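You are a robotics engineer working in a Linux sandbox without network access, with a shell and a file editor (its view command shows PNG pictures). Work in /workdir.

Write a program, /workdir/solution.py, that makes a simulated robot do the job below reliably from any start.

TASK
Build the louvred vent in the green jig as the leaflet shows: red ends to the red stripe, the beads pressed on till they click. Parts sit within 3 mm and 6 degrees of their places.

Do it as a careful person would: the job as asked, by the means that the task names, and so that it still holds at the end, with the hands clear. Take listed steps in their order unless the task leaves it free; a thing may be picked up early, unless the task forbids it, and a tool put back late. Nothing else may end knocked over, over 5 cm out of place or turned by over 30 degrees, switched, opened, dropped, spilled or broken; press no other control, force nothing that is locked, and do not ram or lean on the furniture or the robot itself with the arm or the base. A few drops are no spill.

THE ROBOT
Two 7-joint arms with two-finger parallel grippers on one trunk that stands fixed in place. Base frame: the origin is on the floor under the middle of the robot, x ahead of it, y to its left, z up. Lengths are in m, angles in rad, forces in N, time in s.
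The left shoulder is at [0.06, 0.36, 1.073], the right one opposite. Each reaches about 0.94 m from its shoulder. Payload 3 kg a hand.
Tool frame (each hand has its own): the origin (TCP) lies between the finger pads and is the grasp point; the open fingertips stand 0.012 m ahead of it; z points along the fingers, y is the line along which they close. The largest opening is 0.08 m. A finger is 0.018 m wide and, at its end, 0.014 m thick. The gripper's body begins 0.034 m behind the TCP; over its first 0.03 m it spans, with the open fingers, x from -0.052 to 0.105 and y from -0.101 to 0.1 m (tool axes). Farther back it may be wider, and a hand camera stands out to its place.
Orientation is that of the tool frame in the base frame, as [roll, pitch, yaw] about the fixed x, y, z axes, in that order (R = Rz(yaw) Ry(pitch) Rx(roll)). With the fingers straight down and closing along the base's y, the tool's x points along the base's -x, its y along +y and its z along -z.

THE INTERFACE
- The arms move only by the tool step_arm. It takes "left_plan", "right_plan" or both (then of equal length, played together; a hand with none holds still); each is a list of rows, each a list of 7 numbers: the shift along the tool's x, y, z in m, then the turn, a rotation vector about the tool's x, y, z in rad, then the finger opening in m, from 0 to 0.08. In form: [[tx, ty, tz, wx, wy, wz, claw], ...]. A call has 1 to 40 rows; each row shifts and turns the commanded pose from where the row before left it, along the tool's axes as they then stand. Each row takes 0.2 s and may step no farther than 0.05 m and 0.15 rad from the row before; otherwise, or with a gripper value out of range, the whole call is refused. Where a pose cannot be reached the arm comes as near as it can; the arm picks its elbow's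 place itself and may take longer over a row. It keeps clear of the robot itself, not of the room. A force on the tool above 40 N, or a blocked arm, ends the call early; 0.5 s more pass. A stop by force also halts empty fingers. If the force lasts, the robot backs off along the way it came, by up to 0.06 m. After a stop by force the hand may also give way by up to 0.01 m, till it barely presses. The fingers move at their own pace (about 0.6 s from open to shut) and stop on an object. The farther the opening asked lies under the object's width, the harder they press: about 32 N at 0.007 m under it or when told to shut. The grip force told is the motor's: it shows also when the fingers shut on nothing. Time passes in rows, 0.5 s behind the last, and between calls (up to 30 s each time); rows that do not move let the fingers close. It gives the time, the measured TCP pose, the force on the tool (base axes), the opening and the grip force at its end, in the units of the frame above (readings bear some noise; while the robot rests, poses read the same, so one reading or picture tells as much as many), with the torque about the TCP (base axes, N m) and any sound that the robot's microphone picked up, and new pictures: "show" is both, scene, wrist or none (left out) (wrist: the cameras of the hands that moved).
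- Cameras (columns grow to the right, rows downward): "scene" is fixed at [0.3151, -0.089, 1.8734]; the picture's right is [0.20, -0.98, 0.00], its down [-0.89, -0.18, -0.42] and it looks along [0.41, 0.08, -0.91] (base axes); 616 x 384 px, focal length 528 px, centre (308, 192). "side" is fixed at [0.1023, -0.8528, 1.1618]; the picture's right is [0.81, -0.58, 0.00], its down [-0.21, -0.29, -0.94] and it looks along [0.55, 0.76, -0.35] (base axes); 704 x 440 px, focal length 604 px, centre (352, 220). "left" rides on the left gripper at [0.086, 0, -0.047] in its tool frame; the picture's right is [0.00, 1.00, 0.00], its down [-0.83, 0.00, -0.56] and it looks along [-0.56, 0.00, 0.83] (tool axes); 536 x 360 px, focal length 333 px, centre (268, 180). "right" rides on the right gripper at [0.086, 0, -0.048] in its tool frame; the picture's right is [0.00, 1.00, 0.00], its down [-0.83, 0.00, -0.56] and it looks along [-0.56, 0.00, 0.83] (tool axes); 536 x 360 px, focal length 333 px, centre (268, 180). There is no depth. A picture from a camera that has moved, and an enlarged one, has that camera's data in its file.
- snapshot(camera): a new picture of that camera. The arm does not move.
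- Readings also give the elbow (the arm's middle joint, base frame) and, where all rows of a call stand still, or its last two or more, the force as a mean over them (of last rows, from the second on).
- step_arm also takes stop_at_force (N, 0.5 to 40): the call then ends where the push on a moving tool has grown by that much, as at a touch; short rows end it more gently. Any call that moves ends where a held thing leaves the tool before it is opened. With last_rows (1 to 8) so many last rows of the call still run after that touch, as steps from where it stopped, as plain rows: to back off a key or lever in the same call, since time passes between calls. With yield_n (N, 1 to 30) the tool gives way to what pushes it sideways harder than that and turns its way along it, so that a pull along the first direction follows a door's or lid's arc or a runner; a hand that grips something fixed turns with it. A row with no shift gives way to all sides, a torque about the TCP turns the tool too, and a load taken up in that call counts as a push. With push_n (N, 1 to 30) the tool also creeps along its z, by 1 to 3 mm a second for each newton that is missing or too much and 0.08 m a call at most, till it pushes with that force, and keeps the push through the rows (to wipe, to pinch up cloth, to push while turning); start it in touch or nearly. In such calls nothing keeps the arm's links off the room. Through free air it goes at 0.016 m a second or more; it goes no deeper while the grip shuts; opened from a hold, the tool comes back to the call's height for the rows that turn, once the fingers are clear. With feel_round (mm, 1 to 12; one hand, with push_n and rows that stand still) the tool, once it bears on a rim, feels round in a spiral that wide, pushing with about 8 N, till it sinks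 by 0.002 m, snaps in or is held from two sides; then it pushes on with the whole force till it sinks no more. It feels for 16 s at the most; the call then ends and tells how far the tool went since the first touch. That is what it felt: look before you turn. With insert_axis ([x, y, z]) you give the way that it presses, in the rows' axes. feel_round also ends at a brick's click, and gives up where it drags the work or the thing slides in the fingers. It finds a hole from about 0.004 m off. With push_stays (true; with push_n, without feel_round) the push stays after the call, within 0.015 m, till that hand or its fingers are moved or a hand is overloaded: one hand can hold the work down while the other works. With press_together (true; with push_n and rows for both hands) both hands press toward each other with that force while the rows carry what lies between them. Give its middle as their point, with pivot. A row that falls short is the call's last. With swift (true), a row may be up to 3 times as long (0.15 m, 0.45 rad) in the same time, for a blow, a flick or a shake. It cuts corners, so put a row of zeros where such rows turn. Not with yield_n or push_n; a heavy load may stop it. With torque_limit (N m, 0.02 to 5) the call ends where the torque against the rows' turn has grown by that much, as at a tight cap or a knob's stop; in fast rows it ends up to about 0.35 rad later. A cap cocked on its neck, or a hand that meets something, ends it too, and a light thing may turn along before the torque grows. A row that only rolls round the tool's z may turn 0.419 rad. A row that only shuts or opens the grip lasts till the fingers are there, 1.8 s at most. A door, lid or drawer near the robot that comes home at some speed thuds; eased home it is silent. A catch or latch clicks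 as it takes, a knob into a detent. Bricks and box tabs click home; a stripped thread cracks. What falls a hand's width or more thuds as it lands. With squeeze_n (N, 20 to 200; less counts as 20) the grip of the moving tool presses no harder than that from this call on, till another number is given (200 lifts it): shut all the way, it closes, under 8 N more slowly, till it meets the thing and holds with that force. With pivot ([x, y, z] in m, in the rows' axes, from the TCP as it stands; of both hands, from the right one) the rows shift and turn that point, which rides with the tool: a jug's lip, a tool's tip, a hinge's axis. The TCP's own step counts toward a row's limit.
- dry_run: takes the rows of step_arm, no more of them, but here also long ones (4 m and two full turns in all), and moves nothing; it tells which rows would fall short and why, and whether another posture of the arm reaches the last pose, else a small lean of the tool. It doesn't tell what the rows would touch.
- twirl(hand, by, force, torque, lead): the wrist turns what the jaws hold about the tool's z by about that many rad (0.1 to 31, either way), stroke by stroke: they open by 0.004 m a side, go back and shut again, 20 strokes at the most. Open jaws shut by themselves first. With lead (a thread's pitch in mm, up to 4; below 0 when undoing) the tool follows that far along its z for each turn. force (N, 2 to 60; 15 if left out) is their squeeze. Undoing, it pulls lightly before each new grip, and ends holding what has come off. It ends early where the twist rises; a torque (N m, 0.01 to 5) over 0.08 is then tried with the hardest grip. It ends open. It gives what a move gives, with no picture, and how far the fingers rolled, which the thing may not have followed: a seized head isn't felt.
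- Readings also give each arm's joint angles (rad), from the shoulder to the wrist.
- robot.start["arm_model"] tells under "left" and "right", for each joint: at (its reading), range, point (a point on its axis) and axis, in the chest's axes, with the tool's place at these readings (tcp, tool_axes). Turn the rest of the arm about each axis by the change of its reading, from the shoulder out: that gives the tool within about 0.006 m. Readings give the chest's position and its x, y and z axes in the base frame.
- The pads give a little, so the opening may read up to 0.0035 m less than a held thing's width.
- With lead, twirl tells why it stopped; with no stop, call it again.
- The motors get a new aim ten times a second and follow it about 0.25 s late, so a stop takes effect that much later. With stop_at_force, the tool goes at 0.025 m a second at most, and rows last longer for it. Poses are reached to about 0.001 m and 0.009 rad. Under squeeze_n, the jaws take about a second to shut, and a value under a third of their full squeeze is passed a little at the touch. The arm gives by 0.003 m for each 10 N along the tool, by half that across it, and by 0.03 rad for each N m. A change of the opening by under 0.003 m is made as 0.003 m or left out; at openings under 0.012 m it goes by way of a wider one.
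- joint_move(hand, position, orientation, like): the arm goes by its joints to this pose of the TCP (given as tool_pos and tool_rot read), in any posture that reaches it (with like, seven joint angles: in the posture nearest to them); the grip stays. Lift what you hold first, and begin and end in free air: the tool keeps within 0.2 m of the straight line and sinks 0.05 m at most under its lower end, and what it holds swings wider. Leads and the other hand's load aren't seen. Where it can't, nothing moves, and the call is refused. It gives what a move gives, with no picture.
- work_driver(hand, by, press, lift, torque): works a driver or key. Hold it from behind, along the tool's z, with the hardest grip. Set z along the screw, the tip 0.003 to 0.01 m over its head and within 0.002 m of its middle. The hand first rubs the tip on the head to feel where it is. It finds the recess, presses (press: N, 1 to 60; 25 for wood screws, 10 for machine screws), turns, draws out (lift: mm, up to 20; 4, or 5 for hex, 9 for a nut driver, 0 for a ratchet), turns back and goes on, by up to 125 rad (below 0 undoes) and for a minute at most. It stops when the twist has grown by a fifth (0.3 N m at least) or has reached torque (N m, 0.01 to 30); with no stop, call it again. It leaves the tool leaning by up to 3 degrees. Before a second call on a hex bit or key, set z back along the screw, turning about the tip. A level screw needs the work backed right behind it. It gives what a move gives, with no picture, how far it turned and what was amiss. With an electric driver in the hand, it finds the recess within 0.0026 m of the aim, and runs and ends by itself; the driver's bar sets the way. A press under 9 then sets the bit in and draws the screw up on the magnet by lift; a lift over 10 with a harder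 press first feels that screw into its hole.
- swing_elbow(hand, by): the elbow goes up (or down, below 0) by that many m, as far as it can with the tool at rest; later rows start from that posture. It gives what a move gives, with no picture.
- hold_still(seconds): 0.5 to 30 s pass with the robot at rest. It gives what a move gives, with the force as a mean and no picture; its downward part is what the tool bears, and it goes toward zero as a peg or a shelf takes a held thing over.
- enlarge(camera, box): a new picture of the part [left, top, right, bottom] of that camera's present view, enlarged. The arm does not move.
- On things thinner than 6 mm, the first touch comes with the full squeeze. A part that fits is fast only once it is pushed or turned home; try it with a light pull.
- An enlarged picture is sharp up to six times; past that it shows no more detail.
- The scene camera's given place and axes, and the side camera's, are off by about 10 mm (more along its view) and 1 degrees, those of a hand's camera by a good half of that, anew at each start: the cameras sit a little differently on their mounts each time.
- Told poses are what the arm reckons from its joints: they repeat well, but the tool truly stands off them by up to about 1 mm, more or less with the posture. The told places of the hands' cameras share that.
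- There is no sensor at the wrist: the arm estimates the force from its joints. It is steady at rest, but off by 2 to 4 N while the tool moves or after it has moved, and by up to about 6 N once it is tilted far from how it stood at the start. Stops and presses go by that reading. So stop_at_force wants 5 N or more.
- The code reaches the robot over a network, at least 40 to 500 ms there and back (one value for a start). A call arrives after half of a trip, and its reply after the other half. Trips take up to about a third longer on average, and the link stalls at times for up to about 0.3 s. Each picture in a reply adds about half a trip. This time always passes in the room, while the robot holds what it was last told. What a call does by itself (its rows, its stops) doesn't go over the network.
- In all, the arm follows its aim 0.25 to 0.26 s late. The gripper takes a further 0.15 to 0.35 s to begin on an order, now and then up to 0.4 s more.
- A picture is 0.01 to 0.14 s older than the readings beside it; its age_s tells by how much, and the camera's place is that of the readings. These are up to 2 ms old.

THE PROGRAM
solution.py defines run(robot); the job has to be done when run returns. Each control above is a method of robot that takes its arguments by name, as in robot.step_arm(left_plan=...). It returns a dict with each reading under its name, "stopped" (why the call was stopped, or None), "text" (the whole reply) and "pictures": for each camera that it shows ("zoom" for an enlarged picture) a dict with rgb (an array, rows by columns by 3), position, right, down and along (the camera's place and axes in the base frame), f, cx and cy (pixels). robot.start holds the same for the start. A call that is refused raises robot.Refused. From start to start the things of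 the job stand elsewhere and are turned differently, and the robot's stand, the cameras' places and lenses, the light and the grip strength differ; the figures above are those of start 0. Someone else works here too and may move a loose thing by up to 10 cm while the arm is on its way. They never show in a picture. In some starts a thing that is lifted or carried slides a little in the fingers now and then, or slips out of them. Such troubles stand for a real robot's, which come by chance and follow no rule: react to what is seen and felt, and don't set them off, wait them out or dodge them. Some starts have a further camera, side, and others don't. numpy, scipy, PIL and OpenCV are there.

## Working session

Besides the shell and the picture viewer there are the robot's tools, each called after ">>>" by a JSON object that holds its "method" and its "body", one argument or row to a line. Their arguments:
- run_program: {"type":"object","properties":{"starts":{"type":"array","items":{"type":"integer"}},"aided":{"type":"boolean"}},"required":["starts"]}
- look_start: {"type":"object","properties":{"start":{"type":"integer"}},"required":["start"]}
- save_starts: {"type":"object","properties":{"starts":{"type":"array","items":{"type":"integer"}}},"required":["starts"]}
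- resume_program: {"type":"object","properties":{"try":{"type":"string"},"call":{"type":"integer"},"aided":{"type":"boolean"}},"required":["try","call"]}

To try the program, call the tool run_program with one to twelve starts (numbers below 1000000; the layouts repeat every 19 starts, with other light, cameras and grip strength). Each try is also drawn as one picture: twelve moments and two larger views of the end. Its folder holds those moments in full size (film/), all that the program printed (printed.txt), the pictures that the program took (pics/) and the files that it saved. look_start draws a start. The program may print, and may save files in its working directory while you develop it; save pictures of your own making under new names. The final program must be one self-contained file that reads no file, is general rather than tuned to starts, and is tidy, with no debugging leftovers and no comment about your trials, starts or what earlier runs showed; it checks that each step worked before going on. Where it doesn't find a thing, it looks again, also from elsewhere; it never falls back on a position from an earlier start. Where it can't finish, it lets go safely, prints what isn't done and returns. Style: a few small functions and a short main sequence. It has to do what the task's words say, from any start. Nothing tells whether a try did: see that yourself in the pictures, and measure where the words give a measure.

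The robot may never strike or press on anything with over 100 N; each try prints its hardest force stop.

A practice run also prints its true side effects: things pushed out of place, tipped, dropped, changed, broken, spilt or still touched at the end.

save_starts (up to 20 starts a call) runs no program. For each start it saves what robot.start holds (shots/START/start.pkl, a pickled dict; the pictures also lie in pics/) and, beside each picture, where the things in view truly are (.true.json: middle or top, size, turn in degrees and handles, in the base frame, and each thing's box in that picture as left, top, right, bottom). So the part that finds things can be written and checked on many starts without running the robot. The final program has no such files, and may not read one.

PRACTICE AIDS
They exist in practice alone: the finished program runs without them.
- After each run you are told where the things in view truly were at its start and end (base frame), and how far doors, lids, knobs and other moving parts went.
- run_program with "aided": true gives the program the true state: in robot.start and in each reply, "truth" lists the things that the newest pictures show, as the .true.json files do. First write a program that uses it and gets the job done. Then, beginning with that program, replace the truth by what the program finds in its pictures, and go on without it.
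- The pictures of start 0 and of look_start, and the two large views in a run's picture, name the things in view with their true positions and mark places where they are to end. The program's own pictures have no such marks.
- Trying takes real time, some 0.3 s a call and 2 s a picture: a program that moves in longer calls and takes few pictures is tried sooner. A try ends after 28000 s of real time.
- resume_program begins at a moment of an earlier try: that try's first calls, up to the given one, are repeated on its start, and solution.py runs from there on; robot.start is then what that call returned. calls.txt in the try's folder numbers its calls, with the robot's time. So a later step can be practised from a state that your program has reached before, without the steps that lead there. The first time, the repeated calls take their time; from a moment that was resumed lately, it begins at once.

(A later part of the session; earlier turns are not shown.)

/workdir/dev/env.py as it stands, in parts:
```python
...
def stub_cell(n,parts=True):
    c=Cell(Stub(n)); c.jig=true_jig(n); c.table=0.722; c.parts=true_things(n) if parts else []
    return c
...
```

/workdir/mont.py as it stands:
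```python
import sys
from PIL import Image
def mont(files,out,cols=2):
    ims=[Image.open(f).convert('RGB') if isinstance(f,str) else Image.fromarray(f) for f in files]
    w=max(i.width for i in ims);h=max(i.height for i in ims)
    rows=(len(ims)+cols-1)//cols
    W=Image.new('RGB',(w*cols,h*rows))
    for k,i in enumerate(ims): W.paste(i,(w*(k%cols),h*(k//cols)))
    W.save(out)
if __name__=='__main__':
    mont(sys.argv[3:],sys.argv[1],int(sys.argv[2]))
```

```bash
cd /workdir && cat src/e_planning.py
```

```text
# ---------------------------------------------------------------- choosing grips
# A grip is the tool's pose in the part's frame. Each choice has a price; the cheapest chain of grips is taken.

ROOM = 0.0015           # kept between a hand and whatever it should not touch
RELEASE = 0.008         # how much wider than a part the fingers open to let it go
HAND_OVER = 3.0         # the price of passing a part to the other hand
SKEWS = sorted(itertools.product(range(-40, 41, 10), range(-30, 31, 15)), key=lambda pair: np.hypot(*pair))


def width(shape, grip):
    return 2 * np.abs(grip[:3, 1]) @ shape.half


@functools.lru_cache
def grips_on(shape, face=0):
    """Grips over one of the long faces, and their prices: best is square, deep, central, with a landmark in view."""
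    grips, prices, height = [], [], shape.half[2 - face % 2]
    steps = int(min(0.9 * shape.half[0], 0.1) / 0.0125)
    depths = {min(depth, 2 * height - 0.002) for depth in (0.02, 0.015, 0.01)}
    for along, roll, yaw, depth in itertools.product(np.arange(-steps, steps + 1), range(-40, 41, 10), (0, 180), depths):
        lead = np.abs(turn("y", roll)[2, :3]) @ (0.009, 0, 0.012)
        place = turn("x", 90 * face) @ shift(0.0125 * along, 0, height - depth + lead)
        grips.append(place @ turn("y", roll) @ turn("z", yaw) @ DOWN)
        lens = turn("x", -90 * face) @ grips[-1] @ LENS
        side = np.sign(grips[-1][0, 0])
        x, _, z = apply(inv(lens), np.outer((-1, 1), height * UP) + (side * shape.landmark, 0, 0)).T
        blind = max(np.abs(x / z)) > 0.46 or side * lens[0, 3] < shape.landmark + 0.008
        cramped = max(0, height + 0.035 - lens[2, 3])
        prices.append((along / 4) ** 2 + (roll / 35) ** 2 + 60 * (max(depths) - depth) + 9 * blind + 80 * cramped)
    clear = gaps(np.array(grips), hand_shape(WIDE)[-len(BODY):], shape.boxes) > 2 * ROOM
    return np.array(grips)[clear], np.array(prices)[clear]


def obstacles(cell, but=None):
    return boxes_of(cell.things(but)) + [(shift(z=cell.table - 0.5), np.array([2, 2, 0.5]))]


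def upper_face(part):
    """Which of its long faces a part turns upward, and the way that this face looks."""
    ways = [(part.pose @ turn("x", 90 * face))[:3, 2] for face in range(4)]
    return max(enumerate(ways), key=lambda pair: pair[1][2])


def taking(cell, hand, part, poses, narrowest):
    """The price of coming down round a part to each of the poses, and the opening for it."""
    prices, openings, boxes = hand.strain(poses), np.zeros(len(poses)), obstacles(cell, part)
    for margin in (0.028, 0.02, 0.012, 0.008):
        index = np.flatnonzero((prices < np.inf) & (openings == 0))
        boxes_there = hand_shape(min(narrowest + margin, WIDE))
        for up, others in ((0, boxes), (0.02, boxes), (0, part.boxes()), (0.01, part.boxes())):
            index = index[gaps(shift(*up * upper_face(part)[1]) @ poses[index], boxes_there, others) > ROOM]
        openings[index] = min(narrowest + margin, WIDE)
        prices[index] += 0.008 / margin
    return np.where(openings > 0, prices, np.inf), openings


def seatings(shape):
    """The ways a part may lie as it goes in, each with how far short of its place the hand may let go of it.

    A slat can be started a little steeper than its grooves, which lifts the hand over the end rail.
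    """
    if shape is not SLAT:
        return [(flip, [0]) for flip in shape.flips]
    steeper = shift(z=-0.016) @ turn("x", -5) @ shift(z=0.016)
    return [(tilt @ flip, np.arange(least, 0.039, 0.002))
            for tilt, least in ((shift(), 0), (steeper, 0.028)) for flip in shape.flips]


def placing(cell, hand, part, grips, goal):
    """For each grip: the price of bringing the part to the goal, its seating, and how far short the hand stops."""
    boxes, fingers, ways = obstacles(cell, part), hand_shape(2 * part.shape.half[1] + RELEASE), []
    for seating, backs in seatings(part.shape):
        short, blocked = np.zeros(len(grips)), np.flatnonzero(grips[:, 2, 2] < -0.65)
        for back in backs:
            short[blocked], poses = back, goal @ shift(z=back) @ seating @ grips[blocked]
            able = hand.strain(poses) < np.inf
            able[able] = gaps(poses[able], fingers, boxes) > ROOM
            blocked = blocked[~able]
        prices = np.maximum(hand.strain(goal @ nudge(np.outer(short, np.eye(6)[2])) @ seating @ grips),
                            hand.strain(goal @ shift(z=part.shape.entry + 0.008) @ seating @ grips)) + 150 * short
        prices[blocked] = prices[grips[:, 2, 2] >= -0.65] = np.inf
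        ways.append((prices, np.tile(seating, (len(grips), 1, 1)), short))
    best = np.argmin([prices for prices, _, _ in ways], axis=0), np.arange(len(grips))
    return [np.array(column)[best] for column in zip(*ways)]


def side_by_side(grips, others):
    """Which grips leave room for which of the other hand's, with both cameras pointing outward."""
    def inmost(poses):
        return (np.sign(poses[:, 0, :1]) * apply(poses, corners(hand_shape(WIDE)))[..., 0]).min(axis=1)

    return (np.outer(grips[:, 0, 0], others[:, 0, 0]) < 0) & (np.add.outer(inmost(grips), inmost(others)) > 0.008)


def route(cell, part, goal, hand, grips, prices):
    """The cheapest way to the goal from one of this hand's grips: its price, and the grips of the hands in turn."""
    chains, best = [[grip] for grip in grips], (np.inf, [])
    while chains and len(chains[0]) <= 3 and prices.min() < best[0]:
        totals = prices + placing(cell, hand, part, grips, goal)[0]
        if totals.min() < best[0]:
            best = totals.min(), chains[totals.argmin()]
        hand, (taken, extra) = cell.other(hand), grips_on(part.shape)
        table = np.where(side_by_side(grips, taken), prices[:, None], np.inf)
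        able = table.min(axis=0) < np.inf
        grips, prices = taken[able], (table.min(axis=0) + extra + HAND_OVER)[able]
        chains = [chains[index] + [grip] for index, grip in zip(table.argmin(axis=0)[able], grips)]
    return best


def askew(shape, face, grips, lean, twist):
    """Tool poses from which the closing fingers swivel a part by `twist` and tip it by `lean` into these grips.

    The upper finger lies behind the part's top edge and pulls it over onto the lower one.
    """
    roll = turn("x", 90 * face)
    edge = roll @ shift(*np.abs(roll[:3, :3] @ shape.half) * (0, np.sign(lean), 1))
    poses = edge @ turn("x", lean) @ shift(y=-0.012 * np.tan(np.radians(lean))) @ inv(edge) @ grips
    swivel = roll @ nudge(np.outer(poses[:, 0, 3], np.eye(6)[0]))
    return swivel @ turn("z", twist) @ inv(swivel) @ poses


Pick = collections.namedtuple("Pick", "skew price hand part grip pose opening")


def plan_pick(cell, part, goal):
    """How to take a part, with the tool's pose in the part's frame. One that is hard to reach is taken askew."""
    face, options = upper_face(part)[0], []
    grips, prices = grips_on(part.shape, face)
    for lean, twist in SKEWS:
        skew = np.hypot(lean, twist)
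        if options and skew > options[0].skew + 5:
            break
        poses = askew(part.shape, face, grips, lean, twist)
        for hand in cell.hands:
            extra, openings = taking(cell, hand, part, part.pose @ poses, width(part.shape, grips[0]) + 0.0004 * skew)
            price, chain = route(cell, part, goal, hand, grips[extra < np.inf], (prices + extra)[extra < np.inf])
            if chain:
                index = norm(grips - chain[0], axis=(1, 2)).argmin()
                options.append(Pick(skew, price, hand, part, grips[index], poses[index], openings[index]))
    return min(options, key=lambda option: option.price, default=None)


def plan_push(cell, part, spot):
    """The hand and tool pose whose shut fingertips best push on a spot, against the spot's z."""
    poses = np.array([shift(*spot[:3, 3]) @ turn("z", yaw) @ turn("y", lean) @ DOWN @ shift(z=-0.012)
                      for yaw, lean in itertools.product(range(0, 360, 15), range(-40, 41, 10))])
    clear = gaps(poses, hand_shape(0), obstacles(cell, part)) > -ROOM
    prices = [np.where(clear, hand.strain(poses) + 12 * (1 + poses[:, :3, 2] @ spot[:3, 2]), np.inf)
              for hand in cell.hands]
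    if np.min(prices) == np.inf:
        raise Trouble(f"no hand can push on the {part.shape.name}")
    side, index = np.unravel_index(np.argmin(prices), np.shape(prices))
    return cell.hands[side], poses[index]
```

```bash
cd /workdir && cat src/f_building.py; cat dev/tail.py dev/m_main.py dev/env.py
```

```text
# ---------------------------------------------------------------- building

def goal_of(cell, shape, place):
    """Where a part belongs, given how the stiles have come to lie."""
    stiles = {part.shape: part.pose for part in cell.built()}
    if shape is BEAD:
        side = np.sign(place[1, 3])
        stile = stiles[FAR_STILE if side > 0 else NEAR_STILE]
        return shift(*stile[:3, 3]) @ turn("z", heading(stile)) @ shift(0, -side * STILE_Y, -LEVEL) @ place
    if shape in (RAIL, SLAT):
        ends = np.array([apply(stiles[stile], place[None, :3, 3] * (1, 0, 0))[0] for stile in (NEAR_STILE, FAR_STILE)])
        across = unit((ends[1] - ends[0]) * (1, 1, 0))
        return frame(np.cross(across, UP), across, UP, ends.mean(axis=0)) @ shift(-place[0, 3], 0, -LEVEL) @ place
    return cell.jig.pose @ shift(y=0.0005 * np.sign(place[1, 3])) @ place


def close_on(hand, part, grip):
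    hand.set_fingers(0)
    if not hand.holds(part, grip):
        raise Trouble(f"the {hand.name} hand missed the {part.shape.name}")
    hand.load, hand.grip, hand.error = part, grip, shift()


def pick_up(cell, shape, goal):
    """Takes a loose part of this shape; one that has gone astray comes first. Returns the hand that has it."""
    loose = sorted(cell.loose(shape), key=lambda part: -part.pose[1, 3])
    astray = [part for part in loose if part.pose[2, 2] < 0.98 or gap(part.boxes(), cell.jig.boxes()) < 0.005]
    picks = [pick for pick in (plan_pick(cell, part, goal) for part in astray or loose[:2]) if pick]
    if not picks:
        raise Trouble(f"no {shape.name} is in sight and in reach")
    pick = min(picks, key=lambda pick: pick.skew)
    hand, part, expected, up = pick.hand, pick.part, pick.part.pose, upper_face(pick.part)[1]
    dlog('pick', hand.name, shape.name, gs(pick.grip), 'skew %.0f open %.0f' % (pick.skew, pick.opening * 1000)) #DEV
    cell.other(hand).park()
    hand.travel(shift(*0.07 * up) @ part.pose @ pick.pose, opening=pick.opening)
    view = hand.look()
    score = locate(part, [view], slack(part, up, 0.002, 1, (0.0004, 0.1)), cell.things(part))
    dlog('  seen %.2f' % score, f6(between(expected, part.pose))); dpic('pick', view, [part], cell) #DEV
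    if score < 0.5 or norm(between(expected, part.pose)[:3]) > 0.012:
        part.pose = expected
        raise Trouble(f"the {shape.name} is no longer where it was")
    pose = part.pose @ pick.pose
    hand.move(shift(*0.035 * up) @ pose)
    if hand.feel(pose, force=TOUCH + 2) > 0.004:
        raise Trouble(f"something is in the way of the {shape.name}")
    close_on(hand, part, pick.grip)
    if shape is not SLAT:
        cell.cleared.append(expected[:3, 3])
    hand.move(shift(*0.07 * up) @ hand.aim, pace=0.015)
    return hand


def sight(cell, hand, wobble):
    """A picture from a loaded hand. What is built tells how far the hand is from its told pose; the grip takes that up."""
    part, view = hand.load, hand.look()
    told = view.told
    view.told = before = told @ hand.error
    settle_view(view, [cell.jig, *cell.built()], [part], wobble)
    hand.error, part.pose = inv(told) @ view.told, view.told @ inv(before) @ part.pose
    hand.grip = inv(part.pose) @ hand.pose
    return view


def measure(cell, hand):
    """Finds out how the held part sits in the fingers. Returns which of its pieces the picture shows."""
    part, view = hand.load, sight(cell, hand, UNSURE)
    carried = part.pose #DEV
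    spread = slack(part, hand.pose[:3, 1], 0.001, 0.5, (0.0005, 0.2)) * (2, 1, 1, 1, 1, 1)
    score = locate(part, [view], spread, cell.things(part), slack(part, hand.pose[:3, 1], 0.005, 4.5) / spread)
    dlog('  measure %.2f' % score, 'err', f6(between(shift(), hand.error)), 'in hand', f6(between(carried, part.pose))); dpic('measure', view, cell.things(), cell) #DEV
    if score < 0.4:
        raise Trouble(f"the {part.shape.name} is not to be made out in the {hand.name} hand")
    hand.grip = inv(part.pose) @ hand.pose
    return matches(part, view, cell.things(part), 0.5) > 0.5


def has_slid(cell, hand, shown):
    """Whether the held part's edges have left the places in the picture that showed them before."""
    view = sight(cell, hand, STEADY)
    now = matches(hand.load, view, cell.things(hand.load), within=2.2)
    telling = shown & np.isfinite(now)
    across = telling & hand.load.shape.kinds["across"]
    dlog('  sight', 'err', f6(between(shift(), hand.error)), 'kept %.0f/%d, %.0f/%d' % (now[telling].sum(), telling.sum(), now[across].sum(), across.sum())); dpic('sight', view, cell.things(), cell) #DEV
    return now[telling].sum() < 0.6 * telling.sum() or now[across].sum() < 0.45 * across.sum()


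def held_face(hand):
    """The turn from the held part's frame to one whose z is the face that the hand comes from."""
    return max((turn("x", 90 * face) for face in range(4)), key=lambda roll: -roll[:3, 2] @ hand.grip[:3, 2])


def let_go(hand):
    """Opens the fingers a little and backs away."""
    part, hand.load = hand.load, None
    hand.set_fingers(width(part.shape, hand.grip) + RELEASE)
    hand.move(shift(*0.04 * (part.pose @ held_face(hand))[:3, 2]) @ hand.aim, pace=0.01)


def put_down(cell, hand):
    """Lays the held part on a free spot between the jig and the places that parts were taken from."""
    part, roll, jig = hand.load, held_face(hand), cell.jig.pose[:3, 3]
    hand.feel(shift(*0.05 * (part.pose @ roll)[:3, 2]) @ hand.aim, force=15)
    level = cell.table + np.abs(roll[:3, 2]) @ part.shape.half
    poses = np.array([shift(*(jig + share * (place - jig))[:2], level) @ turn("z", yaw) @ inv(roll)
                      for place in cell.cleared for share in np.linspace(0, 1, 11) for yaw in range(0, 360, 15)])
    room = gaps(poses, part.shape.boxes + hand_boxes(hand.grip, WIDE), boxes_of(cell.things(part)))
    pose = poses[(hand.strain(poses @ hand.grip) - 1000 * np.minimum(room, 0.02)).argmin()] @ hand.grip
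    hand.travel(shift(z=0.08) @ pose)
    hand.feel(shift(z=-0.003) @ pose)
    let_go(hand)


def hand_over(cell, giver, grip):
    """Passes the part to the other hand, which takes it with this grip."""
    taker, part = cell.other(giver), giver.load
    grips = {giver: giver.grip, taker: grip}
    up = -unit(giver.grip[:3, 2] + grip[:3, 2])
    ahead = unit(np.cross(grips[cell.left][:3, 0] - grips[cell.right][:3, 0], up))
    middle = frame(ahead, np.cross(up, ahead), up, (giver.grip[:3, 3] + grip[:3, 3]) / 2)
    meeting = shift(0.62, 0, cell.table + 0.17) @ inv(middle)
    giver.travel(meeting @ giver.grip)
    measure(cell, giver)
    taker.travel(part.pose @ shift(0.06 * np.sign(grip[0, 0]), 0, 0.05) @ grip, opening=width(part.shape, grip) + 0.03)
    taker.move(part.pose @ shift(z=0.03) @ grip)
    if taker.feel(part.pose @ grip) > 0.003:
        raise Trouble("the hands do not meet")
    close_on(taker, part, grip)
    giver.load = None
    giver.set_fingers(width(part.shape, giver.grip) + 0.02)
    giver.move(giver.aim @ shift(z=-0.04), giver.aim @ shift(0.06, 0, -0.08), pace=0.015)
    giver.park()
    return taker


def pass_on(cell, hand, goal):
    """Hands the part over till it is held in a way that suits the goal. Returns the hand that has it."""
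    for _ in range(3):
        _, chain = route(cell, hand.load, goal, hand, hand.grip[None], np.zeros(1))
        if not chain:
            break
        if len(chain) == 1:
            return hand
        dlog('hand over', gs(hand.grip), gs(chain[1])) #DEV
        hand = hand_over(cell, hand, chain[1])
    raise Trouble(f"the {hand.load.shape.name} cannot be placed as it is held")


def corner_first(shape, towards):
    """Poses that lead a part into a snug place: its lowest corner goes in, runs against the walls, the rest follows.

    `towards` tells which corner, by its signs along the part's x and y.
    """
    signs = np.sign(towards[:2]) * shape.snug
    corner = shift(*signs * shape.half[:2], -shape.half[2])
    pitch, roll = np.degrees(0.002 / shape.half[:2]) * signs * (1, -1)
    steps = ((-1, -2, 4, 1, 1), (-1, -2, -2, 1, 1), (1.3, -2, -2, 1, 1), (1.3, -2, -2, 0, 1), (1, 1.2, -2, 0, 1),
             (1, 1.2, -2, 0, 0), (0, 0, -4, 0, 0), (0, 0, -10.5, 0, 0))
    return [shift(*0.001 * signs * (x, y), shape.entry + 0.001 * z)
            @ corner @ turn("y", pitch * a) @ turn("x", roll * b) @ inv(corner) for x, y, z, a, b in steps]


def proud(part, goal):
    """How far the higher end of a part stands above its place."""
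    return apply(inv(goal) @ part.pose, np.outer((-1, 1), part.shape.half * (1, 0, 0)))[:, 2].max()


def insert(cell, hand, goal):
    """Lines the held part up and slides it in as far as the hand may go. Backs out and fails if an end catches."""
    part, shape = hand.load, hand.load.shape
    _, seating, short = (column[0] for column in placing(cell, hand, part, hand.grip[None], goal))

    def tool(pose):
        return goal @ pose @ seating @ hand.grip

    aside = (-0.055, 0, 0) if shape is BEAD else -0.025 * tool(shift())[:3, 0] @ goal[:3, 0] * goal[:3, 0]
    hand.travel(shift(*aside) @ tool(shift(z=shape.entry + 0.05)))
    edges = measure(cell, hand)
    hand.move(tool(shift(z=shape.entry + 0.035)), tool(shift(z=shape.entry + 0.012)))
    if has_slid(cell, hand, edges):
        return False
    way, up = [tool(pose) for pose in corner_first(shape, apply(inv(goal), hand.shoulder[None])[0])], goal[:3, 2]
    hand.move(way[0])
    if norm(between(hand.pose, way[0])[:3]) > 0.002:
        return False
    dlog('  lined up', f6(between(way[0] @ inv(hand.grip), part.pose))) #DEV
    hand.feel(*way[1:], force=10)
    dlog('  started', f6(between(goal @ seating, part.pose)), hand.reading('contact_force')) #DEV
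    going = not has_slid(cell, hand, edges) and proud(part, goal) < shape.entry - (0.002 if shape is BEAD else 0.004)
    if going and shape.entry > 0.01:
        hand.feel(shift(*(short - shape.entry + 0.009) * up) @ way[-1], force=10)
        going = proud(part, goal) < shape.entry - 0.012
    if not going:
        hand.move(shift(*0.025 * up) @ way[-1], pace=0.008)
        return False
    dlog('  in', f6(between(goal @ seating, part.pose)), 'short %.1f' % (short * 1000), hand.reading('contact_force')) #DEV
    let_go(hand)
    return True


def push(cell, part, goal, force, along=0.0):
    """Pushes on the part's top with shut fingertips. Returns the hand that did."""
    hand, pose = plan_push(cell, part, goal @ shift(along, 0, part.shape.half[2]))
    up, height = goal[:3, 2], max(proud(part, goal), 0)
    cell.other(hand).park()
    hand.travel(shift(*(height + 0.018) * up) @ pose, opening=0)
    hand.feel(shift(*-0.0008 * force * up) @ pose, force=force, pace=0.002)
    dlog('  pushed', hand.name, 'from %.1f' % (height * 1000), 'to %.1f' % ((hand.pose - pose)[:3, 3] @ up * 1000), hand.reading('contact_force')) #DEV
    if part.shape is SLAT:
        part.pose = goal @ shift(z=max(0, (hand.pose - pose)[:3, 3] @ up))
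    hand.move(shift(*(height + 0.02) * up) @ pose, pace=0.02)
    return hand


def started(part, goal):
    """Whether a part is in line with its place and has entered it."""
    error = min((between(goal @ flip, part.pose) for flip in part.shape.flips), key=norm)
    return (abs(error[0]) < 0.01 and abs(error[1]) < 0.003 + 0.05 * error[2] and norm(error[3:]) < 0.12
            and proud(part, goal) < part.shape.entry - 0.003)


def inspect(cell, hand, part):
    """Looks at a part in the jig from two sides, to learn how it and the stiles lie."""
    views, known, spread = [], [cell.jig, *cell.built()], np.r_[[0.002] * 3, [0.02] * 3]
    if part.shape in (RAIL, SLAT):
        spread[0] = 0.0002
    for yaw in (-20, -70):
        hand.travel(hand.drawn_in(viewing(part.pose[:3, 3], 0.3, yaw * hand.side, 12), 0.7), opening=WIDE)
        views.append(hand.look())
        settle_view(views[-1], known, [part], UNSURE)
    score = locate(part, views, spread, cell.things(part), 3)
    stiles = {stile: slack(stile, UP, 0.0006, 0.15, (0.0002, 0.1)) for stile in cell.built()[:2]}
    fit(views, {**stiles, part: spread}, known, reaches=(3, 2, 2))
    LOG['score'] = score; dpic('inspect', views[1], cell.things(), cell) #DEV
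    if score < 0.6:
        raise Trouble(f"the {part.shape.name} is not where it was put")


def seat(cell, hand, part, goal):
    """Sees a part that has entered its place right down into it. Tells whether it is there."""
    for again in range(3):
        if again or proud(part, goal) > 0.008:
            hand = push(cell, part, goal, 8 + 4 * again)
        cell.other(hand).park()
        inspect(cell, hand, part)
        dlog('  inspect %.2f' % LOG['score'], f6(min((between(goal @ flip, part.pose) for flip in part.shape.flips), key=norm))) #DEV
        if not started(part, goal):
            break
        if proud(part, goal) < (0.004 if part.shape is BEAD else 0.0025):
            return True
    return False


def click_on(cell, bead, goal):
    """Presses a bead down, harder each time, till it has been heard to click."""
    clicks = sum(part.shape is BEAD for part in cell.built())
    for force, along in ((22, 0), (33, 0), (33, -DOWEL / 2), (33, DOWEL / 2)):
        if cell.clicks <= clicks:
            push(cell, bead, goal, force, along)
    if cell.clicks <= clicks:
        raise Trouble("the bead does not click")


def fetch(cell, shape, goal):
    """Brings a part to its place and lets go of it there. Returns the hand and the part."""
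    hand = pick_up(cell, shape, goal)
    part = hand.load
    for _ in range(5):
        hand = pass_on(cell, hand, goal)
        if insert(cell, hand, goal):
            return hand, part
    raise Trouble(f"the {shape.name} does not go in")


def build_in(cell, shape, place):
    """One step of the leaflet."""
    goal = goal_of(cell, shape, place)
    part = next((part for part in cell.loose(shape) if started(part, goal)), None)
    if not (part and seat(cell, cell.right if goal[1, 3] < 0 else cell.left, part, goal)):
        hand, part = fetch(cell, shape, goal)
        if not seat(cell, hand, part, goal):
            raise Trouble(f"the {shape.name} is not in its place")
    if shape is BEAD:
        click_on(cell, part, goal)
    if shape is SLAT:
        part.pose = goal
    part.built_in = True
    cell.parts = [each for each in cell.parts if each is not part] + [part]


def clear_hands(cell):
    """Lays down what is held and takes both hands out of the way."""
    cell.call("hold_still", seconds=1)
    for hand in sorted(cell.hands, key=lambda hand: hand.load is not None):
        hand.aim = hand.pose
        if hand.load:
            put_down(cell, hand)
        else:
            hand.set_fingers(min(hand.reading("finger_gap") + RELEASE, WIDE))
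        hand.park(backing=0.04)


def persist(cell, step, *arguments):
    """Does a step. After a mishap it frees the hands, looks the table over again and begins the step anew."""
    for again in range(6):
        try:
            if again:
                clear_hands(cell)
                take_stock(cell, again)
            return step(cell, *arguments)
        except Trouble as trouble:
            print(f"Trouble: {trouble}.")
    raise Trouble("the same step went wrong again and again")

# ======== dev
import pickle, time, sys
DEBUG=False
np.set_printoptions(precision=4,suppress=True,linewidth=200)
_vi=View.__init__
def _vinit(self,picture,camera,blockers):
    _vi(self,picture,camera,blockers); self.rgb=picture['rgb']; self.picture=picture
View.__init__=_vinit
def overlay(view,things,others=(),scale=2):
    im=cv2.resize(view.rgb,None,fx=scale,fy=scale,interpolation=cv2.INTER_CUBIC)
    boxes=[b for t in {*things,*others} for b in t.boxes()]+view.blockers
    for t in things:
        idx,n,f,w=seen_edges(view,t,boxes,3)
        px=view.project(apply(t.pose,t.shape.pieces[idx].reshape(-1,3)).reshape(-1,2,3))
        for p,ff,ww in zip(px,f,w):
            a=p[0]*0.75+p[1]*0.25;b=p[0]*0.25+p[1]*0.75
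            c=(0,255,255) if abs(ff)<1.0 and ww>0.2 else (255,0,255) if ww>0.2 else (60,60,255)
            cv2.line(im,tuple((((a+.5)*scale-.5)*16).astype(int).tolist()),tuple((((b+.5)*scale-.5)*16).astype(int).tolist()),c,1,cv2.LINE_AA,4)
    return im
def pack(v): return dict(picture=v.picture,mount=v.camera.mount,hue=v.camera.table_hue,blockers=v.blockers,offset=v.offset,told=v.told,cam=id(v.camera))
def unpack(ds):
    cams={};out=[]
    for d in ds:
        c=cams.setdefault(d['cam'],Camera()); c.mount=d['mount'];c.table_hue=d['hue']
        v=View(d['picture'],c,d['blockers']); v.offset=d['offset']; v.told=d.get('told',v.told); out.append(v)
    return out
def fmt(T):
    e=Rotation.from_matrix(T[:3,:3]).as_euler('xyz',degrees=True)
    return '[%.1f %.1f %.1f | %.2f %.2f %.2f]'%(*T[:3,3]*1000,*e)
def f6(v): return '[%.2f %.2f %.2f | %.2f %.2f %.2f]'%(*v[:3]*1000,*np.degrees(v[3:]))
def against_truth(parts,s):
    import glob,json
    seen={}
    for f in glob.glob(f'/workdir/shots/{s%19}/pics/*.true.json'):
        for t in json.load(open(f))['things']: seen[(t['name'],tuple(t['centre']))]=t
    o=[]
    for p in parts:
        t=min(seen.values(),key=lambda t:norm(p.pose[:2,3]-t['centre'][:2]))
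        d=1000*norm(p.pose[:2,3]-t['centre'][:2]); e=wrap(heading(p.pose)-t['yaw']-90*(p.shape in(RAIL,SLAT)))
        if 'stile' not in p.shape.name: e=wrap(2*e)/2
        if d>4 or abs(e)>1.5 or p.shape.name not in t['name']: o.append('BAD %s/%s d%.0f e%.0f'%(p.shape.name,t['name'],d,e))
    return len(parts),o
LOG={'n':0,'pic':0,'t':0}
def dlog(*a): print('[%d]'%LOG['n'],*a)
def gs(G): return '%d/%d/%s/%.0f'%(round(G[0,3]*1000),round(np.degrees(np.arcsin(-G[0,2]))),'+' if G[0,0]>0 else '-',G[2,3]*1000)
def dpic(name,view,things,cell):
    LOG['pic']+=1
    cv2.imwrite('d%03d_%s.jpg'%(LOG['pic'],name),overlay(view,things,cell.things(),2)[...,::-1])
    pickle.dump(dict(view=pack(view),things=[(t.shape.name,t.pose,t.built_in) for t in cell.things()]),open('d%03d_%s.pkl'%(LOG['pic'],name),'wb'))
def log_call(cell,control,args):
    LOG['n']+=1; r=cell.reply
    t=r['text']
    if r['stopped'] or 'out of reach' in t or 'heard' in t: dlog('   !',[l.replace('out of reach, approached as far as the arm can','OOR').replace(' (1 is at the shoulder)','').replace("the force on the tool changed by as much as was asked; the commanded pose now lies on the row's line, as far along as the tool got",'touch')[:260] for l in t.split('\n') if not l.startswith(('left_','right_','chest','time_s','left joints allow','right joints allow','stops so far'))])
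_cp=Cell.picture
def _picture(self,*a,**k):
    LOG['n']+=1
    return _cp(self,*a,**k)
Cell.picture=_picture
SHAPES={s.name:s for s in (JIG,NEAR_STILE,FAR_STILE,RAIL,SLAT,BEAD)}
def save_state(cell,k):
    pickle.dump(dict(k=k,n=LOG['n'],table=cell.table,jig=cell.jig.pose,parts=[(p.shape.name,p.pose,p.built_in) for p in cell.parts],
        cleared=cell.cleared,clicks=cell.clicks,hands=[(h.camera.mount,h.camera.table_hue,h.aim,h.opening) for h in cell.hands],start={k:v for k,v in cell.robot.start.items()}),open('state%02d.pkl'%k,'wb'))
    dlog('== step',k,'t=%.0f'%cell.reply['time_s'])
def load_state(robot,f):
    D=pickle.load(open(f,'rb')); now=robot.start
    class R:
        start=D['start']
        def __getattr__(s,n): return getattr(robot,n)
    cell=Cell(R()); cell.table=D['table']; cell.jig=Thing(JIG,D['jig']); LOG['n']=D['n']; cell.cleared=D.get('cleared',[]); cell.clicks=D.get('clicks',0)
    if 'left_tool_pos' in now: cell.reply=now
    for n,p,b in D['parts']:
        cell.parts.append(Thing(SHAPES[n],p)); cell.parts[-1].built_in=b
    for h,(m,hue,aim,o) in zip(cell.hands,D['hands']): h.camera.mount,h.camera.table_hue,h.aim,h.opening=m,hue,aim,o
    return cell,D['k']
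def run(robot):
    import os,json,traceback
    cfg=json.load(open('/workdir/dev/cfg.json'))
    try:
        if cfg.get('state'): cell,k0=load_state(robot,'/workdir/runs/'+cfg['state'])
        else:
            cell,k0=Cell(robot),0
            find_jig(cell)
            for hand in cell.hands: calibrate(cell,hand)
            take_stock(cell); dlog('jig',fmt(cell.jig.pose))
        for k in range(k0,cfg.get('until',12)):
            save_state(cell,k)
            persist(cell,build_in,*STEPS[k])
        save_state(cell,k+1)
    except Exception as e:
        dlog('TROUBLE',traceback.format_exc())
    clear_hands(cell)
    dlog('END t=%.0f'%cell.reply['time_s'])
import glob,json,sys
sys.path.insert(0,'/workdir')
exec(''.join(open(f).read() for f in sorted(glob.glob('/workdir/src/*.py')))+open('/workdir/dev/tail.py').read())
from PIL import Image
from mont import mont
from dev.truth import *
def load_pic(f):
    d=json.load(open(f[:-4]+'.json')); d['rgb']=np.array(Image.open(f).convert('RGB')); return d
def own_fingers(p,g=0.08):
    T=frame(*(p[k] for k in ("right","down","along","position")))@inv(LENS@turn('z',90))
    return hand_boxes(T,g)[:6]
def true_things(s):
    """Things at their true start poses."""
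    out=[]
    for t in truth(s):
        n=t['name']; yaw=t['yaw']
        sh={'near stile':NEAR_STILE,'far stile':FAR_STILE,'end rail':RAIL,'louvre slat':SLAT,'face bead':BEAD}.get(n)
        if sh is None: continue
        z={RAIL:0.747,SLAT:0.7515,BEAD:0.7285}.get(sh,0.747)
        out.append(Thing(sh,shift(*t['centre'][:2],z)@turn('z',yaw+90*(sh in(RAIL,SLAT)))))
    return out
def true_jig(s): return Thing(JIG,shift(0.71,jig_y(s),0.731)@turn('z',-90))

class Stub:
    def __init__(s,n): s.start=pickle.load(open(f'/workdir/shots/{n%19}/start.pkl','rb'))
def stub_cell(n,parts=True):
    c=Cell(Stub(n)); c.jig=true_jig(n); c.table=0.722; c.parts=true_things(n) if parts else []
    return c
def load(f):
    D=pickle.load(open(f,'rb')); v=unpack([D['view']])[0]
    th=[]
    for n,p,b in D['things']:
        th.append(Thing(SHAPES[n],p)); th[-1].built_in=b
    return v,th
def tool_of(v): return v.told@inv(LENS@turn('z',90))
def nearest_part(v,th,down=0): return min((t for t in th[1:] if not t.built_in),key=lambda t:norm(t.pose[:3,3]-(tool_of(v)[:3,3]-down*UP)))
```

```bash
cd /workdir && ls runs | tail -12; ls runs/021_start35 | head -30; cat show.sh lg.sh; cat dev/cfg.json; ls
```

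```text
020_start2
020_start3
020_start4
021_start19
021_start23
021_start24
021_start33
021_start35
021_start37
022_start35
023_start35
024_start37
calls.txt
d001_pick.jpg
d001_pick.pkl
d002_measure.jpg
d002_measure.pkl
d003_sight.jpg
d003_sight.pkl
d004_sight.jpg
d004_sight.pkl
d005_inspect.jpg
d005_inspect.pkl
d006_pick.jpg
d006_pick.pkl
d007_measure.jpg
d007_measure.pkl
d008_sight.jpg
d008_sight.pkl
d009_sight.jpg
d009_sight.pkl
d010_measure.jpg
d010_measure.pkl
d011_sight.jpg
d011_sight.pkl
d012_sight.jpg
d012_sight.pkl
d013_inspect.jpg
d013_inspect.pkl
d014_pick.jpg
d014_pick.pkl
d015_measure.jpg
#!/bin/bash
# usage: show.sh run cols scale n1 n2 ...
r=$1; c=$2; sc=$3; shift 3; F=""
for n in "$@"; do F="$F $(ls /workdir/runs/$r/d$(printf %03d $n)_*.jpg)"; done
python3 /workdir/mont.py /workdir/t_a.png $c $F
python3 -c "
from PIL import Image
i=Image.open('/workdir/t_a.png'); i.resize((int(i.width*$sc),int(i.height*$sc)),Image.LANCZOS).save('/workdir/t_a.png')"
#!/bin/bash
# usage: lg.sh run from to
awk -v a=$2 -v b=$3 '{ if (match($0,/^\[[0-9]+\]/)) n=substr($0,2,RLENGTH-2)+0; if (n>=a && n<=b) print }' /workdir/runs/$1/printed.txt | sed "s/out of reach, approached as far as the arm can/OOR/; s/ (1 is at the shoulder)//; s/'stops so far[^']*', //" | cut -c1-220
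{"until":12,"state":"021_start37/state08.pkl"}
__pycache__
build.sh
dev
lg.sh
mont.py
pics
runs
shots
show.sh
solution.py
src
src_020
start0
sur
sur2
t.py
t2.py
t_0.png
t_4.png
t_a.png
tools_m.py
```

View /workdir/start0/pics/000_scene.png

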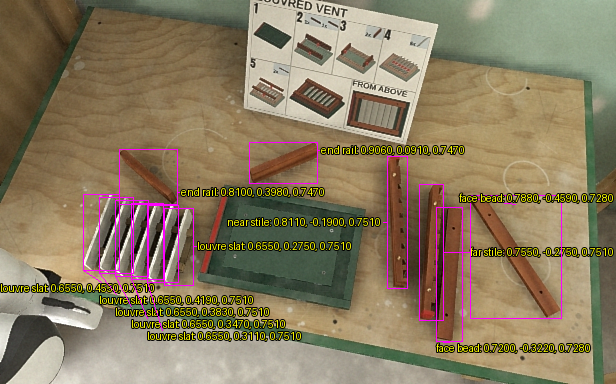

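```bash
cd /workdir && cat dev/m_x.py; cat runs/024_start37/printed.txt | tail -20; ls runs/024_start37 runs/024_start37/pics | head -60; cat t.py
```

```text
def run(robot):
    import json
    cfg=json.load(open('/workdir/dev/cfg.json'))
    cell,k=load_state(robot,'/workdir/runs/'+cfg['state'])
    def j(n): print(n,[(h.name,h.reading('joint angles').round(2).tolist(),h.reading('elbow').round(2).tolist(),fmt(h.pose)) for h in cell.hands[1:]])
    for h in cell.hands: h.aim=h.pose
    j('now'); hand=cell.right
    goal=goal_of(cell,*STEPS[k])
    t=hand.drawn_in(viewing(goal[:3, 3], 0.3, -20 * hand.side, 12), 0.7)
    print(fmt(t))
    try: hand.travel(t,opening=WIDE)
    except Trouble as e: print(e)
    j('after')
    r=cell.call('joint_move',hand='right',position=t[:3,3].tolist(),orientation=Rotation.from_matrix(t[:3,:3]).as_euler('xyz').tolist(),like=[0.5,0.2,0,2,0,1.5,0]); print(r['text'][-400:]); j('jm')
    hand.aim=hand.pose
    hand.park(); j('park')
    hand.travel(t); j('again')
now [('right', [2.7, -1.12, -2.22, 1.67, -0.19, 0.53, -1.34], [0.36, -0.43, 1.17], '[710.0 -60.1 827.8 | 179.56 40.28 -90.30]')]
[673.3 -16.1 973.6 | -180.00 -12.00 -160.00]
[240]    ! ['right hand OOR: row 16 (row 16: joint 1 at its end; short by 0.003 m and 0.087 rad)']
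[241]    ! ['right hand OOR: row 1 (row 1: joint 1 at its end; short by 0.003 m and 0.087 rad)']
[242]    ! ['right hand OOR: row 1 (row 1: joint 1 at its end; short by 0.003 m and 0.087 rad)']
the right hand falls short
after [('right', [2.86, -1.33, -1.6, 1.25, -1.18, 1.7, 0.48], [0.38, -0.37, 1.15], '[676.7 -21.0 973.4 | 174.29 -7.79 -150.97]')]
s: [0.6734, -0.0166, 0.9731]
right_tool_rot: [-3.14, -0.213, -2.792]
right_contact_force: [-0.1, -1.0, 0.6]
right_ft_torque: [0.02, -0.1, 0.01]
right_finger_gap: 0.0802
right_grip_force: 0.1
right_joint angles: [0.506, 0.728, -0.005, 1.208, 0.035, 1.415, 0.143]
right_elbow: [0.2979, -0.2288, 1.254]
chest position: [0.0, 0.0001, 1.073]
chest axes: [[1.0, 0.0, 0.0], [0.0, 1.0, 0.0], [0.0, 0.0, 1.0]]
jm [('right', [0.51, 0.73, -0.0, 1.21, 0.04, 1.42, 0.14], [0.3, -0.23, 1.25], '[673.4 -16.6 973.1 | -179.91 -12.20 -159.97]')]
park [('right', [0.23, -0.65, -0.18, 2.87, -0.13, 0.92, 0.17], [-0.06, -0.4, 1.37], '[379.0 -339.3 1000.9 | 179.79 0.23 179.91]')]
again [('right', [0.48, 0.72, 0.03, 1.22, 0.01, 1.41, 0.15], [0.3, -0.23, 1.26], '[673.3 -16.7 973.9 | -179.91 -11.92 -160.03]')]
runs/024_start37:
calls.txt
film
film.png
printed.txt
solution.py
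from dev.env import *
import time
for s in (2,3,5,6,8,10,13,14,16,17):
    c=stub_cell(s)
    for k,(shape,place) in enumerate(STEPS[:4]):
        goal=goal_of(c,shape,place)
        loose=sorted(c.loose(shape),key=lambda p:-p.pose[1,3]); t=time.time()
        picks=[p for p in (plan_pick(c,p,goal) for p in loose[:2]) if p]
        if not picks: print(s,k,'NONE'); part=loose[0]
        else:
            p=min(picks,key=lambda p:p.skew); part=p.part
            R=p.pose[:3,:3]@p.grip[:3,:3].T; e=Rotation.from_matrix(R).as_euler('xyz',degrees=True)
            depth=shape.half[2]-corners([(p.grip@a,b) for a,b in hand_shape(0.02)[:2]])[:,2].min()
            if p.skew: print(s,k,p.hand.name,gs(p.grip),'lean %.0f twist %.0f depth %.0f open %.0f price %.1f'%(e[0],e[2],depth*1000,p.opening*1000,p.price),'%.0fs'%(time.time()-t),flush=True)
        part.pose=goal; part.built_in=Truels: cannot access 'runs/024_start37/pics': No such file or directory
```

```bash
cd /workdir && cat > t.py <<'E'
from dev.env import *
c=stub_cell(0)
for n in ('left','right'):
    m=c.robot.start['arm_model'][n]
    print(n); 
    for k in ('at','range','axis'): print(k,np.array(m[k]).round(2).tolist())
print(c.robot.start.keys())
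E
python3 t.py
```

```text
left
at [-0.08, -0.38, 0.05, 2.74, 0.02, 0.79, -0.06]
range [[-2.86, 2.86], [-1.73, 1.73], [-2.86, 2.86], [0.1, 3.04], [-2.86, 2.86], [-0.58, 3.12], [-3.65, 2.08]]
axis [[0.0, 0.0, -1.0], [-0.08, 1.0, 0.0], [0.37, 0.03, -0.93], [-0.04, 1.0, 0.02], [-0.71, -0.04, 0.7], [-0.06, 1.0, -0.0], [0.0, 0.0, 1.0]]
right
at [-0.51, -0.37, 0.0, 2.49, 0.0, 1.02, -0.51]
range [[-2.86, 2.86], [-1.73, 1.73], [-2.86, 2.86], [0.1, 3.04], [-2.86, 2.86], [-0.58, 3.12], [-3.65, 2.08]]
axis [[0.0, 0.0, 1.0], [0.48, 0.87, 0.0], [-0.32, 0.18, 0.93], [0.48, 0.88, -0.0], [0.75, -0.41, -0.52], [0.48, 0.87, 0.0], [-0.0, 0.0, -1.0]]
dict_keys(['stopped', 'text', 'time_s', 'left_tool_pos', 'left_tool_rot', 'left_contact_force', 'left_ft_torque', 'left_finger_gap', 'left_grip_force', 'left_joint angles', 'left_elbow', 'right_tool_pos', 'right_tool_rot', 'right_contact_force', 'right_ft_torque', 'right_finger_gap', 'right_grip_force', 'right_joint angles', 'right_elbow', 'chest position', 'chest axes', 'pictures', 'arm_model'])
```

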